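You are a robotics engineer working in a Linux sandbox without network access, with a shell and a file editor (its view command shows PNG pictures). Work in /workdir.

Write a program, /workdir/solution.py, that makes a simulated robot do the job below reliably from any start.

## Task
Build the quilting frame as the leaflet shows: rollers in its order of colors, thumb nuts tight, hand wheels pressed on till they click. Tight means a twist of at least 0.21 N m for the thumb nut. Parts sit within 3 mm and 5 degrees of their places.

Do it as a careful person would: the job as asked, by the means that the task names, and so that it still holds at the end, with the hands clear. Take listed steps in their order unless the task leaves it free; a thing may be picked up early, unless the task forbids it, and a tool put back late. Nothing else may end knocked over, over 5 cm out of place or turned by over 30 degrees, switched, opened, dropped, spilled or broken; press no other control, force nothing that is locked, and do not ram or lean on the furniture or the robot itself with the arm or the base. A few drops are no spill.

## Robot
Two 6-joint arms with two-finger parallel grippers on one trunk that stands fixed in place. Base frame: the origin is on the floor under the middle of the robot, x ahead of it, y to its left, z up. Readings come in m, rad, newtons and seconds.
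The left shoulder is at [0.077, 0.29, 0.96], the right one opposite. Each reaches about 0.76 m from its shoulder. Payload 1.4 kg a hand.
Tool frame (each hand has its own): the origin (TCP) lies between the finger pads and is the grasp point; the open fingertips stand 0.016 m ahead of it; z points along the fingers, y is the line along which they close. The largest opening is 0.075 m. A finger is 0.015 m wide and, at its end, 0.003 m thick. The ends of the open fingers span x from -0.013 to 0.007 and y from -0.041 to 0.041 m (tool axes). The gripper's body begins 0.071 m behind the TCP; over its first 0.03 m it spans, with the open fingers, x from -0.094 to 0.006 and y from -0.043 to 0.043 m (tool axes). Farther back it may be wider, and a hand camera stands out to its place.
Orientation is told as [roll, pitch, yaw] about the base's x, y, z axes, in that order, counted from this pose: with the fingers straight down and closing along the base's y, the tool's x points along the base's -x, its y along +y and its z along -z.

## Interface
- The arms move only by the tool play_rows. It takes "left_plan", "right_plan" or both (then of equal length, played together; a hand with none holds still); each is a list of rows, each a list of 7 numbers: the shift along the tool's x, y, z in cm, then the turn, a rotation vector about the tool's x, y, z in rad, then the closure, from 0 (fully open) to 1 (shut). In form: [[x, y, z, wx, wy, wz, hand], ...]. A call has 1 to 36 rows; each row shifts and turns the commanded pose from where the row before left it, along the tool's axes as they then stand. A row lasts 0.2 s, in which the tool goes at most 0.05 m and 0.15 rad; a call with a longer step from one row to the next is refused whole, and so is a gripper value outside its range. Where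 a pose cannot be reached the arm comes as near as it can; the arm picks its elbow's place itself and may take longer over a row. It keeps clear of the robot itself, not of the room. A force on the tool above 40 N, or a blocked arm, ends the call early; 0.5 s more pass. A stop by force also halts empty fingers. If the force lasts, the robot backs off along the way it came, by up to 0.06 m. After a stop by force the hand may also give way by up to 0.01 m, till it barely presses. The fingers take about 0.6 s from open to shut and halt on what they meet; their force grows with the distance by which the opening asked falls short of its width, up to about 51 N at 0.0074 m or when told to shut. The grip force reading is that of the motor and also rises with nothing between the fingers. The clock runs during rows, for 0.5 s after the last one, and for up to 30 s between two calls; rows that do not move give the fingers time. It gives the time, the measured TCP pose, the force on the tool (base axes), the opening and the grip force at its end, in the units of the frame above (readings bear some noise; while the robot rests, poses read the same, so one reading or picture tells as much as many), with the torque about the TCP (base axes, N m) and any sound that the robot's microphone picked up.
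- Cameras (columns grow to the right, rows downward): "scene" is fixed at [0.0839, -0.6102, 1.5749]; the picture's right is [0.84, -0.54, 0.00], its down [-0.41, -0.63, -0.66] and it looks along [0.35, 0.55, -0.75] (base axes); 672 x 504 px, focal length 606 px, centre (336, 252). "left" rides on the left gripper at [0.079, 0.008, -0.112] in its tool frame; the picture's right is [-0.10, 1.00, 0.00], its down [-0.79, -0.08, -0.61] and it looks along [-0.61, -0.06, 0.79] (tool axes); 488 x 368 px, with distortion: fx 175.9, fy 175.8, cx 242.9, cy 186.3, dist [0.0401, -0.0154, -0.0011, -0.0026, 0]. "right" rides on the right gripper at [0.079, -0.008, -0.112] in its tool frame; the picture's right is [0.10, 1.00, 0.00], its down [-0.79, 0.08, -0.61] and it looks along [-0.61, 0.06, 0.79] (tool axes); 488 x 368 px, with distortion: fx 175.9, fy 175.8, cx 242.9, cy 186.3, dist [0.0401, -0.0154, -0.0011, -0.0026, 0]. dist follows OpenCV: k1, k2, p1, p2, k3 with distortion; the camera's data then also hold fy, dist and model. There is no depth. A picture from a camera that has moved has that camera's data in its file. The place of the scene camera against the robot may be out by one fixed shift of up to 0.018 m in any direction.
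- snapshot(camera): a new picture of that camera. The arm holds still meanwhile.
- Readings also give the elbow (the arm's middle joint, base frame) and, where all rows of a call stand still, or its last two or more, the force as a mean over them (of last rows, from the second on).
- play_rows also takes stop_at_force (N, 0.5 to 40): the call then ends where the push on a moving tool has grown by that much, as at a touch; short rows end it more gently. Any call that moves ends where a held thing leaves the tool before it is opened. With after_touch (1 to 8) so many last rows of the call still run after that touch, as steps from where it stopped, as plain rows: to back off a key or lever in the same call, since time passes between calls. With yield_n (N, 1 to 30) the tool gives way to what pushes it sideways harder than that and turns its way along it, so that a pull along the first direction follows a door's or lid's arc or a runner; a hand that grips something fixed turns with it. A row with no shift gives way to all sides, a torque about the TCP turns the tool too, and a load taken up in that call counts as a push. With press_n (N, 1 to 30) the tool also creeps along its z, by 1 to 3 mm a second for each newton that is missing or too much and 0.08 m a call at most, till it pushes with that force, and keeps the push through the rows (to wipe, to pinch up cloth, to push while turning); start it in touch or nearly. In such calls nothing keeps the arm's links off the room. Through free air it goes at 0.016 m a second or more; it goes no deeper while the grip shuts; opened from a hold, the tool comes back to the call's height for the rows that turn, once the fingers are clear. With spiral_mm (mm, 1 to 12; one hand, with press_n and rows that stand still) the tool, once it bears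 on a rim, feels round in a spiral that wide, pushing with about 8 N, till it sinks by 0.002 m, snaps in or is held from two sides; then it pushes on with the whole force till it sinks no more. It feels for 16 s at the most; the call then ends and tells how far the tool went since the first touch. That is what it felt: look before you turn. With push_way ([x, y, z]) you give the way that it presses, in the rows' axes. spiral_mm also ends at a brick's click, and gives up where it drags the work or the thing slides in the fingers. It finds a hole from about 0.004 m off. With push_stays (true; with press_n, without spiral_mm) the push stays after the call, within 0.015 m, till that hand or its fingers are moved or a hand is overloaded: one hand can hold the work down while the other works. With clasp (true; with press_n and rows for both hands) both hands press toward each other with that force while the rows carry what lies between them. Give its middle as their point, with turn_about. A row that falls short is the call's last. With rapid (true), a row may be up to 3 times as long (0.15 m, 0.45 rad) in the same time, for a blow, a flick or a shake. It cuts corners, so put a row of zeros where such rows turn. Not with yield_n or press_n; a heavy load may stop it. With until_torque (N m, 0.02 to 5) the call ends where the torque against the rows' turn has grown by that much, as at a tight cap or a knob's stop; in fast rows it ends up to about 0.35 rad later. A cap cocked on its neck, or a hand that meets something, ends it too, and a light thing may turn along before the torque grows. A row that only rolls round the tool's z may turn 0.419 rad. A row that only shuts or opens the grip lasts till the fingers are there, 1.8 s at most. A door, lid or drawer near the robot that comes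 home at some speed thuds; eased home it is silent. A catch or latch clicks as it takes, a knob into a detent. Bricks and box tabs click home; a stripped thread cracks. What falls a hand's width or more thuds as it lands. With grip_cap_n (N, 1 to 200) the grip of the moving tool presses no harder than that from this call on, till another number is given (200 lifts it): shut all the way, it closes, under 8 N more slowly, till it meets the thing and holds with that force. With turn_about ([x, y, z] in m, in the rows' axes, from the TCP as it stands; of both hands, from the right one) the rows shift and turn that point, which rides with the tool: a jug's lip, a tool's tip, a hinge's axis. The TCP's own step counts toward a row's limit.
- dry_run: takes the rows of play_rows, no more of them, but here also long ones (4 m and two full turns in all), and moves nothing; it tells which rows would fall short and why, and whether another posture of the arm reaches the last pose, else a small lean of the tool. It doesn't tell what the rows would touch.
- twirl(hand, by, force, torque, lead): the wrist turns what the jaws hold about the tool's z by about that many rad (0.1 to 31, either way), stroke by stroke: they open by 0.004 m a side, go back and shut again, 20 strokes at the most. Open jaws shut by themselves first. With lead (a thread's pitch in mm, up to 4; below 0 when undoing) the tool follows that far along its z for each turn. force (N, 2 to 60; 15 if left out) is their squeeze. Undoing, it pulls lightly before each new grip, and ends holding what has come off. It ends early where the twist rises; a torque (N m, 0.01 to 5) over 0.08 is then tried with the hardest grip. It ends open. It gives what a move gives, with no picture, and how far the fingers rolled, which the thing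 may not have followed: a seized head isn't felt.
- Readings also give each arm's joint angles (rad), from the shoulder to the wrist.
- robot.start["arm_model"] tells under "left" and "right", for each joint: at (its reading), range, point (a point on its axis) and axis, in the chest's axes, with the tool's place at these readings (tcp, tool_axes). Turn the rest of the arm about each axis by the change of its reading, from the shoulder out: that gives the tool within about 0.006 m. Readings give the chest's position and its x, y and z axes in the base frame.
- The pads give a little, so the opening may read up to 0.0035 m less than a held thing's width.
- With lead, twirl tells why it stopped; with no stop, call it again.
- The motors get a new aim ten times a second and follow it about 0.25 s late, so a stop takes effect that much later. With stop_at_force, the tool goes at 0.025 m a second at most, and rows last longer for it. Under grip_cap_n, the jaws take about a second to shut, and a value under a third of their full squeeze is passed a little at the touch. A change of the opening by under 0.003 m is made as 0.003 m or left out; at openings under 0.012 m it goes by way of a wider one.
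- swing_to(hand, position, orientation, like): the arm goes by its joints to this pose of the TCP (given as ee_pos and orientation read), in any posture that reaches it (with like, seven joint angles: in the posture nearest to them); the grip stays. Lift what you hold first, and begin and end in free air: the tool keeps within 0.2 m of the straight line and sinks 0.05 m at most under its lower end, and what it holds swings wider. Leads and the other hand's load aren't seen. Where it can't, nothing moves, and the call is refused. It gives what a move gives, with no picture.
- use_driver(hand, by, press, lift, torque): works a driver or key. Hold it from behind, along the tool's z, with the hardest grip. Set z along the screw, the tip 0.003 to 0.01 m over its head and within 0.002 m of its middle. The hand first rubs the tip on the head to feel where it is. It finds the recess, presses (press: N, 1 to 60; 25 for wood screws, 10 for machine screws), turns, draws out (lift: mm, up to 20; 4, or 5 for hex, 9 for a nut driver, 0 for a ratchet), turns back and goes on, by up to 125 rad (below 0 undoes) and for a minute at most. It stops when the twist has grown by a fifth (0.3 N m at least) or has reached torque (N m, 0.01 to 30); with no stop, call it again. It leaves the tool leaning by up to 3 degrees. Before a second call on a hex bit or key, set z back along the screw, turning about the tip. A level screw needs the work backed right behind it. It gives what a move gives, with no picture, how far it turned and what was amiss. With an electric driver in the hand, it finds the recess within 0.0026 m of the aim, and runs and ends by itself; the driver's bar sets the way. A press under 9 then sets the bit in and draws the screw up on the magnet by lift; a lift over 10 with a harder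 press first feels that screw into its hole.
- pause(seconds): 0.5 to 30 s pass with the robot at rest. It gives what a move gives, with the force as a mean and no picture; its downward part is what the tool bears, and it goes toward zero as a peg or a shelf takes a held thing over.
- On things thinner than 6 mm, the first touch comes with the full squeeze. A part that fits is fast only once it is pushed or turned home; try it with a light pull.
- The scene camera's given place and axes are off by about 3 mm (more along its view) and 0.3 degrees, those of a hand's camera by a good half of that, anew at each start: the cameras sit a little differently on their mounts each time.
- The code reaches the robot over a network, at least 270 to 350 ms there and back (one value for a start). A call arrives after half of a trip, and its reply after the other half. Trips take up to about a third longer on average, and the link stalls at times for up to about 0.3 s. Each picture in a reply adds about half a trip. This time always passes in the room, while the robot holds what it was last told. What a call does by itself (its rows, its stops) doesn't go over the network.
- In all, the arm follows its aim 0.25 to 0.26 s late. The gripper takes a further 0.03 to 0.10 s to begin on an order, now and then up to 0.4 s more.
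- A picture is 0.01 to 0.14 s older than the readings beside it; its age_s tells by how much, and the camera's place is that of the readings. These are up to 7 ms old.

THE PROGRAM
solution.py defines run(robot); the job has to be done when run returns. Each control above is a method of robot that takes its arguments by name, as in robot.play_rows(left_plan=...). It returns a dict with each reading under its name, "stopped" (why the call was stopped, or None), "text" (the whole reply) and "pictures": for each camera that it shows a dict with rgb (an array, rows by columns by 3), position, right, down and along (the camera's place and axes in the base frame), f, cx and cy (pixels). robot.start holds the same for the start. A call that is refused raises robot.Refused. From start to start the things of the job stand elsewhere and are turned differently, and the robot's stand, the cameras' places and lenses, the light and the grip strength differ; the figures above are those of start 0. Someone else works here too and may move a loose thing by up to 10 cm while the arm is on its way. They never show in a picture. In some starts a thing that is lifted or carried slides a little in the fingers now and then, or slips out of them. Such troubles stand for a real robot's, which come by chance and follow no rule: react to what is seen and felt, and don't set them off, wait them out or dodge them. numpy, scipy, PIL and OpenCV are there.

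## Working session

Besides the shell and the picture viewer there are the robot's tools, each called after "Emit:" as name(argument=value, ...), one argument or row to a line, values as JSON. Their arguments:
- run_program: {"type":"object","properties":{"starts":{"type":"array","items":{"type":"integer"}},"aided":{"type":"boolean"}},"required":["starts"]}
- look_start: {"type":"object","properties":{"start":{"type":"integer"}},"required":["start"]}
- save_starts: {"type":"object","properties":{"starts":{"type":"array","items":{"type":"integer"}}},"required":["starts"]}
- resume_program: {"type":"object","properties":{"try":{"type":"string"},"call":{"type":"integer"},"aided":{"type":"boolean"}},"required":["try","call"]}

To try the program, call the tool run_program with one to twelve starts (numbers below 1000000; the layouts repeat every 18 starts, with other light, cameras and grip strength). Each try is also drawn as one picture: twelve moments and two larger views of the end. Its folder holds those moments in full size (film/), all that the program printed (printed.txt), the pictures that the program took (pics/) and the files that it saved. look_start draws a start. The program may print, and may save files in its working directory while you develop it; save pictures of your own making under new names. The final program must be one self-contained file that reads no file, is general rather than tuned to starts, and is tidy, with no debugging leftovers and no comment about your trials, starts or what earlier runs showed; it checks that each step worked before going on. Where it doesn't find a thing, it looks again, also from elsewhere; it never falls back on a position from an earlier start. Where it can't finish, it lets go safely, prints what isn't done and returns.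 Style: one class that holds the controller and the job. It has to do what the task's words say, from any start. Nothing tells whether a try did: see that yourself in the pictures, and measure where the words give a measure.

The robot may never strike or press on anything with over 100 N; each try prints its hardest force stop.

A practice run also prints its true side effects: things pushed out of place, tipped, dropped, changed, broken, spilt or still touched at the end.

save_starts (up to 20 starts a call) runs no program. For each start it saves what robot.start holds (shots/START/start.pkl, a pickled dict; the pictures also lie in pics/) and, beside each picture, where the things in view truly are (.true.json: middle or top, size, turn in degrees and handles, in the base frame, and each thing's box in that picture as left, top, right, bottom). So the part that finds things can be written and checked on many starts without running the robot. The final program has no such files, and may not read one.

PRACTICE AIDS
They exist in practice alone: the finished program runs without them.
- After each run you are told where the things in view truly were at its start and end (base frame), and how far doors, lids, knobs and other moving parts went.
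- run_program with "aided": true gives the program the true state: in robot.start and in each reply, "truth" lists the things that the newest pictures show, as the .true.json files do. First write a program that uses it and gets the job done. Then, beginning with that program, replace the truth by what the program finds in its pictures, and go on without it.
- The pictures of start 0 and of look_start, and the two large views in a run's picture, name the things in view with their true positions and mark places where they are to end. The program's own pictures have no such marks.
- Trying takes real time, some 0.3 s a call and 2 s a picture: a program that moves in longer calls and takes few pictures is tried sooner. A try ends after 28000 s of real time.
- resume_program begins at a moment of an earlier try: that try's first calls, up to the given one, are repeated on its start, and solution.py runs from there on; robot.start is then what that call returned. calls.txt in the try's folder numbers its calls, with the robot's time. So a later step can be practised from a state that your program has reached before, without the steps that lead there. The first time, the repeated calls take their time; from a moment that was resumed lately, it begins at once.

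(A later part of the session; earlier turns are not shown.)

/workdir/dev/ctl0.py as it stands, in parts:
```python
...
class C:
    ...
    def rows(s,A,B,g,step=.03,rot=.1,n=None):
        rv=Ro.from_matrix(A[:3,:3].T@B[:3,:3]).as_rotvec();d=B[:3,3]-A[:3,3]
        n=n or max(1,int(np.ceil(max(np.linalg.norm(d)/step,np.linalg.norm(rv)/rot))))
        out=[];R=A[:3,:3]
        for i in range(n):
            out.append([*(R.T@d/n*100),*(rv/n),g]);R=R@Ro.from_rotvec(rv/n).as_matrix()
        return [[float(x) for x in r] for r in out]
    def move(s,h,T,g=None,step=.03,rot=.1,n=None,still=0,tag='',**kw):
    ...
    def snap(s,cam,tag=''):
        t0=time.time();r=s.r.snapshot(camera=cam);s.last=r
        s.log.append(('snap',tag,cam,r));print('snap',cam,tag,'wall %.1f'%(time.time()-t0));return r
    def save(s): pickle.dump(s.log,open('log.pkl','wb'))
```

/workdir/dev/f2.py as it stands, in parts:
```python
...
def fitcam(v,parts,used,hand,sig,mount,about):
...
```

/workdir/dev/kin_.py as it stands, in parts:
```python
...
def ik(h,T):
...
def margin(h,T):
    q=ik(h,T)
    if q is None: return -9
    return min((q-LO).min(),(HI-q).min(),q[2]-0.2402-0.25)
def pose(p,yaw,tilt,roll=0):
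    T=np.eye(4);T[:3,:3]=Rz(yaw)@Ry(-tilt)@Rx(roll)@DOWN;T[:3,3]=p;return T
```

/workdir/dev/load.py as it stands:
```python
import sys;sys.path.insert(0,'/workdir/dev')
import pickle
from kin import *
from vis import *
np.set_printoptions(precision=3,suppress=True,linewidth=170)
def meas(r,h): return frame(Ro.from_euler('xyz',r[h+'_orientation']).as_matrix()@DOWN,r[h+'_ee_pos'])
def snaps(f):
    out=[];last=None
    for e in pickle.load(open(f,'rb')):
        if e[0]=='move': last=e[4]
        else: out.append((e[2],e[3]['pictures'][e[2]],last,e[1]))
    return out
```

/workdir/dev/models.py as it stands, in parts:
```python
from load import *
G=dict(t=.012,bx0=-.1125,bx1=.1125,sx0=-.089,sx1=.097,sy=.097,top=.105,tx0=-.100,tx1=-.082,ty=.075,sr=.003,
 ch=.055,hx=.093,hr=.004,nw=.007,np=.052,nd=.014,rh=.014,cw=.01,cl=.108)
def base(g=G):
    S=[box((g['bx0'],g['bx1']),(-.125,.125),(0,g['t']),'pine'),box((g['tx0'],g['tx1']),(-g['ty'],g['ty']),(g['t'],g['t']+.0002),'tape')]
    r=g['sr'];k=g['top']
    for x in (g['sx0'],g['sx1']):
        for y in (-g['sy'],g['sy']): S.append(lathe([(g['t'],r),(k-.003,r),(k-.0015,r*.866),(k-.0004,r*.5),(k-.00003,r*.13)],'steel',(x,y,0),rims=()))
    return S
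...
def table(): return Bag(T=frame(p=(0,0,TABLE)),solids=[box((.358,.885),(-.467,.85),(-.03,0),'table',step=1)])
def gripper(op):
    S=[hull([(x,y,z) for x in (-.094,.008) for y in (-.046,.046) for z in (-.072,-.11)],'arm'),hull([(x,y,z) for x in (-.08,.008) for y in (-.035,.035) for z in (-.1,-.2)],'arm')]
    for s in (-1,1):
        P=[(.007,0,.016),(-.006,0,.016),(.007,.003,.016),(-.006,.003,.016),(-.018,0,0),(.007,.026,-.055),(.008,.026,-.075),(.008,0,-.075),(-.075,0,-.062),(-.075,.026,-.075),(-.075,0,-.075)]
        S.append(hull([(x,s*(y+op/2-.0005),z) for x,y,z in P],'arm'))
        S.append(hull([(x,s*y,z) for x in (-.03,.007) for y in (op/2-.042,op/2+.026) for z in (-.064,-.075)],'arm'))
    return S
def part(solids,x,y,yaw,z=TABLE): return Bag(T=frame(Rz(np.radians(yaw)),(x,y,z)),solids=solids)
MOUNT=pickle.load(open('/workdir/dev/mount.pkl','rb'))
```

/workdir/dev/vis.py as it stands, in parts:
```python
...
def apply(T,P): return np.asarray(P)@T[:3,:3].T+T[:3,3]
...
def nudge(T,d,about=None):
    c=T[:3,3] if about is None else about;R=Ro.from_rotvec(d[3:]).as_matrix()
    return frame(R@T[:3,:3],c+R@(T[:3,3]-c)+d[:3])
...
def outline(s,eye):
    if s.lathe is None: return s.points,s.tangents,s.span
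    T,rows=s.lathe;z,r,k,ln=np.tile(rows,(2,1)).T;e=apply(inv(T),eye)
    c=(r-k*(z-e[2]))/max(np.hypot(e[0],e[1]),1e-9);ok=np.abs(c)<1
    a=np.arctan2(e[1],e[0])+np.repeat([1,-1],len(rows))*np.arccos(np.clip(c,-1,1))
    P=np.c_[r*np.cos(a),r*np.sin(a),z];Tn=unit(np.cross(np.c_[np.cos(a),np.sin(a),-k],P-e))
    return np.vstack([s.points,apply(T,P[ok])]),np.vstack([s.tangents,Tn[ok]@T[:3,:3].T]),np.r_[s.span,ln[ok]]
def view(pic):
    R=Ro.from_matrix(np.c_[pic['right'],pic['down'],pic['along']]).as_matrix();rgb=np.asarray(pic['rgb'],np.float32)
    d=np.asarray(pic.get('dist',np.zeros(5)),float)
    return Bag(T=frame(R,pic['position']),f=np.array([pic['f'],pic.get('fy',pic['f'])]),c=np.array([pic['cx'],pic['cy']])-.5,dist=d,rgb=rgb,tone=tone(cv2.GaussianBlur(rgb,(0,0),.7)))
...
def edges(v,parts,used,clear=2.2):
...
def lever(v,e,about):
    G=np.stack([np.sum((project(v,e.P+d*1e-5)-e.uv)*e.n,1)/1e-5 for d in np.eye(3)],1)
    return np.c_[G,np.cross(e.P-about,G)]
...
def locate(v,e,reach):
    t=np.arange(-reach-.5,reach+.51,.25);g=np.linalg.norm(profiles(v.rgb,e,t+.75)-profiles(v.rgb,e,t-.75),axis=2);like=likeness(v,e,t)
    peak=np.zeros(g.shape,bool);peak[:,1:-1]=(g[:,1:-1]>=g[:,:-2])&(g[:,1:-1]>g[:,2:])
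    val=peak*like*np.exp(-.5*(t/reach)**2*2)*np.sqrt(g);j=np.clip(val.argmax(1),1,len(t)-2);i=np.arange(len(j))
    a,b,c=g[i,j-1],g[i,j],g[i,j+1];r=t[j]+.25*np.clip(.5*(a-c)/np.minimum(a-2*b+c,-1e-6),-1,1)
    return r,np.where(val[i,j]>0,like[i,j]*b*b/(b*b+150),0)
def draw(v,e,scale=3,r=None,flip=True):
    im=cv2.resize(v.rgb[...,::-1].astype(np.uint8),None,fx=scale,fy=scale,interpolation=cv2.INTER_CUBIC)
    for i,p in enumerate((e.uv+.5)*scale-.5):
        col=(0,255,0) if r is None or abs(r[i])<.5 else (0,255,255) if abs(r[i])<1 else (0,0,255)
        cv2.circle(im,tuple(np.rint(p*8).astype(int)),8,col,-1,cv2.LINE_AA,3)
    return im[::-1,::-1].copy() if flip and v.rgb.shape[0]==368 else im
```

View /workdir/v/a.png

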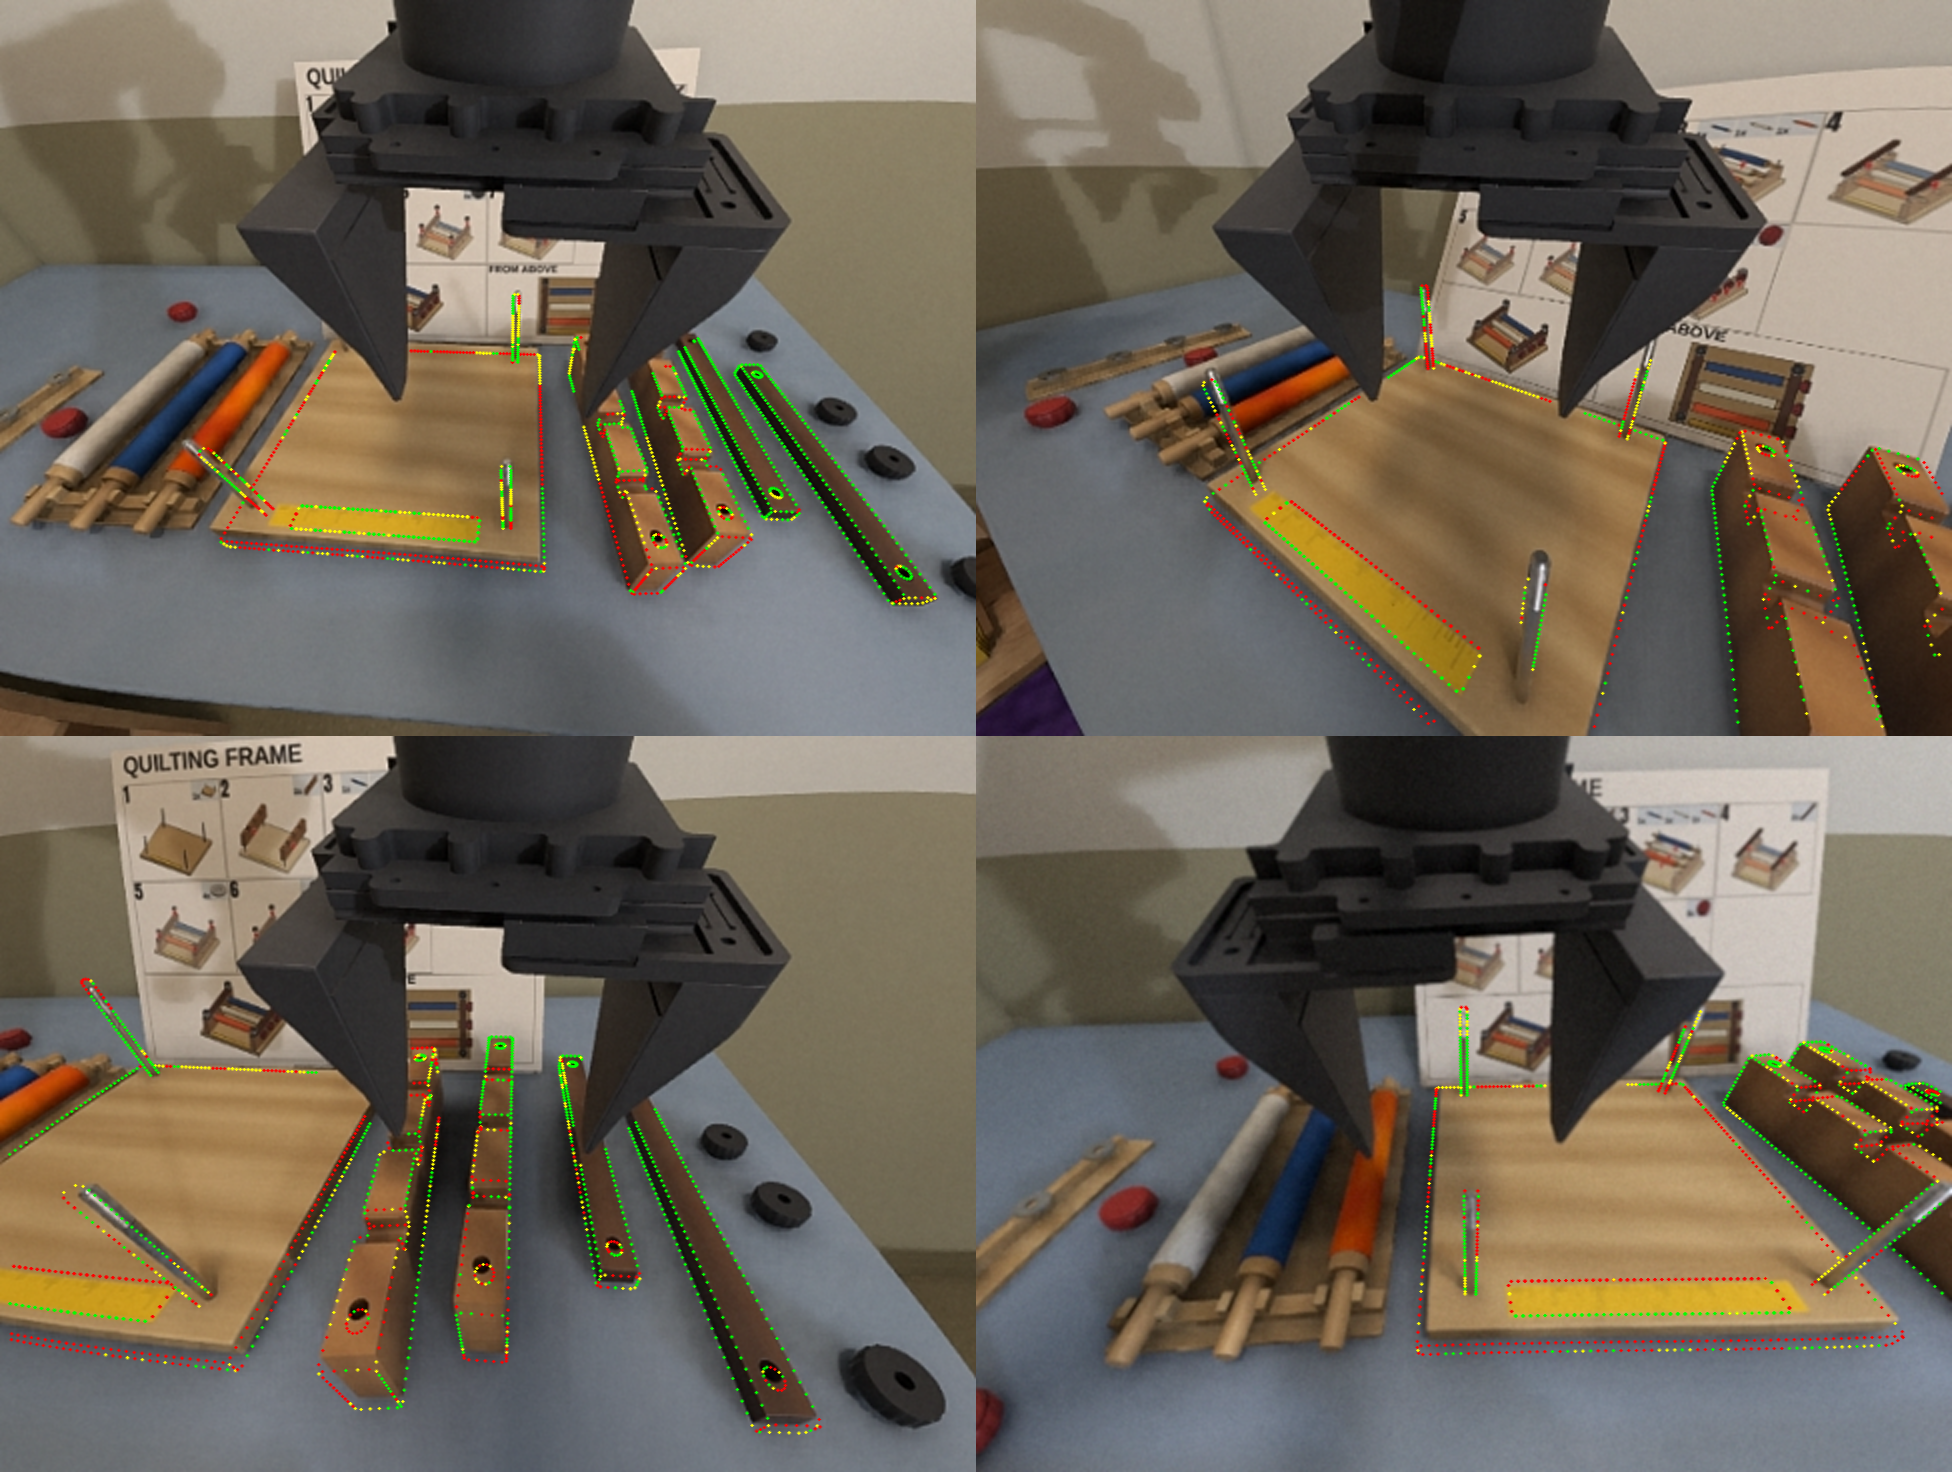

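```bash
cd /workdir; cat > dev/ba.py <<'E'
from models import *
from f2 import fitcam
def bundle(views,parts,used,G,keys,reaches,fixed=(0,),verbose=True,full=()):
    """parts with .make(G); views with .hand,.mount"""
    nv=len(views);npar=len(parts);N=6*nv+6*npar+len(keys)
    for reach in reaches:
        H=np.zeros((N,N));b=np.zeros(N);rows=[]
        for p in parts:
            if hasattr(p,'make'): p.solids=p.make(G)
        alt=[]
        for k in keys:
            g=dict(G);g[k]+=1e-6;alt.append({i:parts[i].make(g) for i in used})
        for a,v in enumerate(views):
            ps=parts+([Bag(T=v.T@inv(v.mount),solids=v.hand)] if v.hand else [])
            e=edges(v,ps,used)
            if len(e.P)==0: v.e=e;v.r=np.zeros(0);continue
            r,q=locate(v,e,reach);J=np.zeros((len(r),N));L=lever(v,e,v.T[:3,3]);J[:,6*a:6*a+6]=-L
            for i in used:
                m=e.who==i;T=parts[i].T
                if not m.any(): continue
                J[m,6*nv+6*i:6*nv+6*i+6]=np.c_[L[m,:3],np.cross(e.P[m]-T[:3,3],L[m,:3])];eye=apply(inv(T),v.T[:3,3])
                for j,s in enumerate(parts[i].solids):
                    mm=np.flatnonzero(m&(e.id[:,0]==j))
                    if not len(mm): continue
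                    p0=outline(s,eye)[0]
                    for k in range(len(keys)):
                        s1=alt[k][i][j]
                        if np.array_equal(s1.centre,s.centre) and s1.radius==s.radius and np.array_equal(s1.planes,s.planes): continue
                        p1=outline(s1,eye)[0]
                        if len(p1)==len(p0): J[mm,6*nv+6*npar+k]=np.sum(((p1-p0)[e.id[mm,1]]@T[:3,:3].T)*L[mm,:3],1)/1e-6
            rows.append((J,r,q*e.weight));v.e=e;v.r=r
        J=np.vstack([x[0] for x in rows]);r=np.concatenate([x[1] for x in rows]);w0=np.concatenate([x[2] for x in rows])
        sig=np.r_[np.tile([.005]*3+[.03]*3,nv),np.concatenate([[1e-8]*6 if i in fixed else [.003]*3+[.02]*3 if i in full else [.003,.003,1e-8,1e-8,1e-8,.02] for i in range(npar)]),[.002]*len(keys)];d=np.zeros(N)
        for k in range(5):
            w=w0/(1+((r-J@d)/(reach*.3))**2)**2;H=(J.T*w)@J/.3**2+np.diag(1/sig**2);d=np.linalg.solve(H,(J.T*w)@r/.3**2)
        for a,v in enumerate(views): v.T=nudge(v.T,d[6*a:6*a+6])
        for i,p in enumerate(parts): p.T=nudge(p.T,d[6*nv+6*i:6*nv+6*i+6])
        for k,key in enumerate(keys): G[key]+=d[6*nv+6*npar+k]
        sd=np.sqrt(np.diag(np.linalg.inv(H)))[6*nv+6*npar:]
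        if verbose: print(reach,'inl %.3f'%np.average(np.abs(r)<.5,weights=w0),'med %.3f'%np.median(np.abs(r[w0>.3])),' '.join('%s %.2f'%(k,G[k]*1e3) for k in keys))
    print('sd',dict(zip(keys,(sd*1e3).round(2).tolist())))
E
sed -i "s/box((g\['bx0'\],g\['bx1'\]),(-.125,.125)/box((g['bx0'],g['bx1']),(-g['by'],g['by'])/; s/G=dict(t=.012,/G=dict(by=.125,t=.012,/; s/ty=.075/ty=.08/" dev/models.py
cat > dev/f3.py <<'E'
from ba import *
S=snaps('runs/003_start2/log.pkl');views=[]
def P(make,*a): p=part(make(G),*a);p.make=make;return p
parts=[P(base,.559,-.009,-2),P(cheek,.54,-.191,5),P(cheek,.56,-.246,0),P(rail,.597,-.315,0),P(rail,.543,-.366,2),table()]
for i,(c,p,r,_) in enumerate(S):
    if c=='scene' or i in (12,14,13): continue
    v=view(p);v.hand=gripper(r[c+'_opening']);v.mount=MOUNT[c];hand=Bag(T=None,solids=v.hand);v.T0=v.T.copy();v.cam=c
    fitcam(v,parts+[hand],[0,1,2,3,4],hand,np.array([.006]*3+[.045]*3),MOUNT[c],(v.T@inv(MOUNT[c]))[:3,3]);views.append(v)
bundle(views,parts,[0,1,2,3,4],G,[k for k in G if k not in ('cl',)],[6,6,5,5,4,4,3,3,2,2,1.5,1.5,1.5])
for p in parts[:5]: print(p.T[:3,3],np.degrees(np.arctan2(p.T[1,0],p.T[0,0])))
for v in views:
    A=v.T@inv(v.mount);B=v.T0@inv(v.mount);print(v.cam,gap(A,B)*[1e3,1e3,1e3,57.3,57.3,57.3],(ik(v.cam,A)-ik(v.cam,B))*57.3,ik(v.cam,B)*57.3)
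ims=[draw(v,v.e,2,v.r) for v in views]
cv2.imwrite('v/a.png',np.vstack([np.hstack([ims[1],ims[3]]),np.hstack([ims[4],ims[9]])]))
E
python3 dev/f3.py | tail -22
```

```text
1.5 inl 0.873 med 0.144 by 125.00 t 17.18 bx0 -102.75 bx1 120.30 sx0 -84.57 sx1 101.88 sy 100.25 top 105.65 tx0 -98.31 tx1 -82.30 ty 80.23 sr 2.78 ch 54.89 hx 93.01 hr 3.77 nw 6.91 np 58.40 nd 12.52 rh 13.14 cw 10.05
1.5 inl 0.874 med 0.140 by 125.00 t 17.20 bx0 -102.73 bx1 120.26 sx0 -84.57 sx1 101.86 sy 100.25 top 105.69 tx0 -98.31 tx1 -82.30 ty 80.21 sr 2.79 ch 54.89 hx 93.00 hr 3.77 nw 6.92 np 58.40 nd 12.51 rh 13.14 cw 10.06
1.5 inl 0.876 med 0.141 by 125.00 t 17.21 bx0 -102.74 bx1 120.21 sx0 -84.57 sx1 101.83 sy 100.24 top 105.74 tx0 -98.31 tx1 -82.29 ty 80.20 sr 2.79 ch 54.88 hx 93.00 hr 3.77 nw 6.93 np 58.39 nd 12.51 rh 13.14 cw 10.06
sd {'by': 2.0, 't': 0.09, 'bx0': 0.64, 'bx1': 0.67, 'sx0': 0.64, 'sx1': 0.64, 'sy': 0.04, 'top': 0.17, 'tx0': 0.64, 'tx1': 0.64, 'ty': 0.06, 'sr': 0.01, 'ch': 0.06, 'hx': 0.06, 'hr': 0.04, 'nw': 0.07, 'np': 0.08, 'nd': 0.13, 'rh': 0.07, 'cw': 0.02}
[ 0.559 -0.009  0.74 ] -2.000000000006099
[ 0.547 -0.192  0.74 ] 4.496179931141223
[ 0.567 -0.247  0.74 ] -0.4142987737887576
[ 0.603 -0.317  0.74 ] -0.1324503866917562
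[ 0.548 -0.367  0.74 ] 1.836029965693202
right [ 7.096 -1.812 -3.698  1.995  1.271 -2.948] [-1.563  1.81  -2.081  0.641 -2.096  1.746] [26.434 38.839 62.357 69.404 93.926 25.389]
right [ 7.032 -3.33  -4.289  2.153  1.444 -2.857] [-1.685  1.904 -2.267  0.92  -2.228  1.729] [25.726 41.525 69.334 55.759 96.19  25.332]
right [ 7.52  -6.744 -6.648  1.743  1.812 -2.567] [-1.845  1.88  -1.836  0.69  -1.891  1.639] [29.4   41.502 72.079 41.906 90.002  0.111]
right [ 4.256 -2.657 -4.89   2.15   0.863 -3.664] [-1.438  2.006 -2.782  0.914 -2.298  2.238] [ 17.695  48.289  59.051  72.342  89.621 -61.927]
right [ 6.297 -0.158 -3.564  2.783  0.731 -2.645] [-1.215  2.028 -2.524  0.941 -2.414  2.073] [ 6.424 37.356 82.108 46.39  91.207  5.593]
right [ 5.655 -0.592 -1.855  3.406 -0.284 -3.06 ] [-1.193  1.798 -2.608  1.119 -2.807  2.658] [-12.796  40.167  81.412  43.835  87.025 -11.835]
right [ 7.02   0.798 -2.392  2.556  0.242 -3.549] [-1.209  2.067 -2.797  0.932 -2.545  2.351] [ 0.002 38.102 72.386 69.209 89.673 -0.691]
right [ 5.865  4.049 -3.454  2.676 -0.529 -3.523] [-1.053  0.887 -0.294 -0.9   -2.694  2.496] [-5.503  9.808 88.958 80.873 89.918 -5.335]
left [ 8.47  -0.91   0.32   0.257 -0.075  1.609] [-0.308  2.494 -4.31   1.947  0.471  1.244] [26.306 40.172 60.676 69.776 93.721 25.664]
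left [ 8.377 -1.615  0.038  0.093  0.032  1.665] [-0.236  2.373 -4.125  1.968  0.398  1.381] [25.708 42.593 67.95  55.978 95.939 25.594]
left [ 8.248  0.578 -2.003  0.127  0.595  1.936] [-0.501  2.488 -3.964  2.074  0.413  1.387] [29.724 41.9   71.448 42.521 90.513  0.526]
left [10.939 -1.005 -1.459  0.19   0.216  1.558] [ 0.04   3.118 -4.845  1.937  0.188  1.598] [ 0.235 38.195 72.289 69.462 89.688 -0.409]
left [ 8.807  0.323  1.061  0.329 -0.027  1.717] [ 0.031  1.963 -2.607  0.584  0.331  1.748] [-5.578 10.077 89.261 80.511 89.817 -4.96 ]
```

View /workdir/v/a.png

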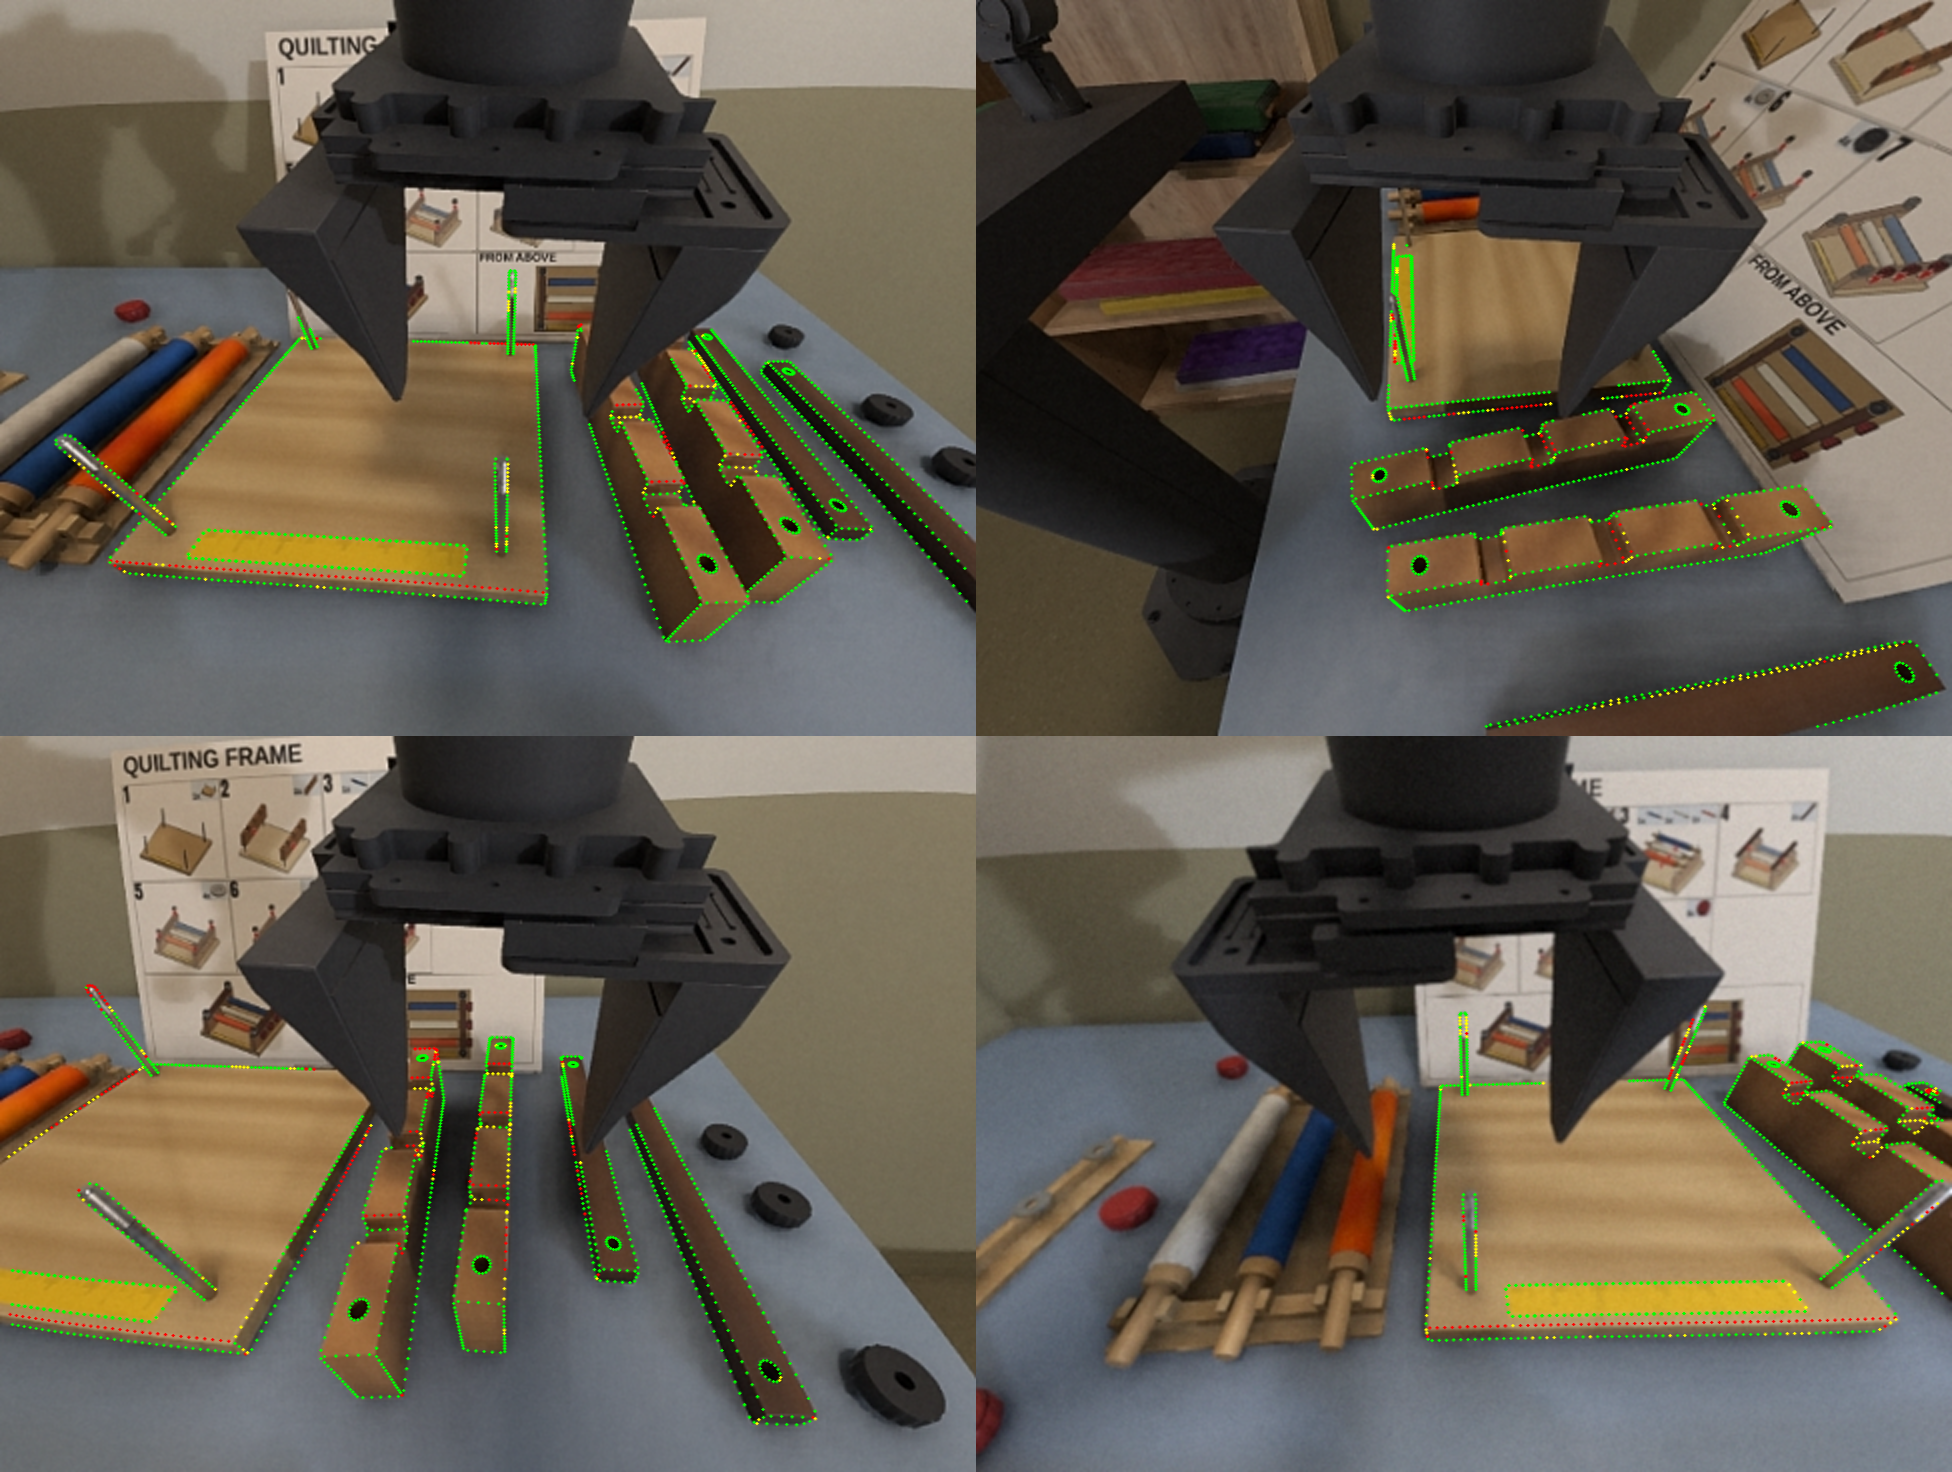

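```bash
cd /workdir; cat > dev/e3.py <<'E'
def run(robot):
    c=C(robot);D=np.radians
    def look(h,p,y,t,r=0,g=None):
        T=pose(p,D(y),D(t),D(r))
        if margin(h,T)<0: print('unreach',p,y,t);return
        c.move(h,T,still=4,g=g);c.snap(h)
    try:
        c.move('right',pose([.33,-.35,1.0],0,0));c.move('left',pose([.33,.30,1.0],0,0));c.snap('scene')
        for a in [([.45,-.1,.93],0,10),([.40,-.1,.83],0,20),([.48,-.05,.88],30,25),([.50,-.2,.88],80,0),([.52,-.30,.84],80,25),([.52,-.36,.81],80,35),([.45,-.25,.83],0,25),([.40,-.25,.80],20,30),([.5,-.40,.80],0,15),([.46,-.42,.78],0,20),([.42,-.42,.78],10,35),([.45,-.3,.9],-50,0),([.47,-.05,.92],-50,10),([.40,.05,.92],40,10),([.40,-.0,.90],0,10,20),([.40,-.15,.90],20,10,-20),([.42,.12,.90],50,30),([.33,-.35,1.0],0,0)]: look('right',*a)
        for a in [([.45,.1,.93],0,10),([.40,.1,.83],0,20),([.48,.05,.88],-30,25),([.50,.2,.88],-80,0),([.52,.26,.84],-80,25),([.48,.22,.83],0,15),([.44,.22,.81],0,35),([.5,.40,.82],0,15),([.48,.38,.80],30,20),([.44,.36,.79],30,40),([.45,.3,.9],50,0),([.47,.05,.92],50,10),([.40,-.05,.92],-40,10),([.40,.0,.90],0,10,-20),([.40,.15,.90],-20,10,20),([.42,-.12,.90],-50,30),([.40,.2,1.0],0,0)]: look('left',*a)
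        c.move('right',pose([.40,-.06,.96],0,0),g=.6);look('left',[.40,.08,.93],-75,30,g=0)
        c.move('right',pose([.42,-.06,.96],D(60),0),g=.6,still=3);c.snap('left')
        c.move('right',pose([.40,-.06,.96],D(-40),0),g=1,still=3);c.snap('left');c.snap('scene')
    finally: c.save()
E
cat dev/kin_.py dev/ctl0.py dev/e3.py > solution.py
```

```text
(no output)
```

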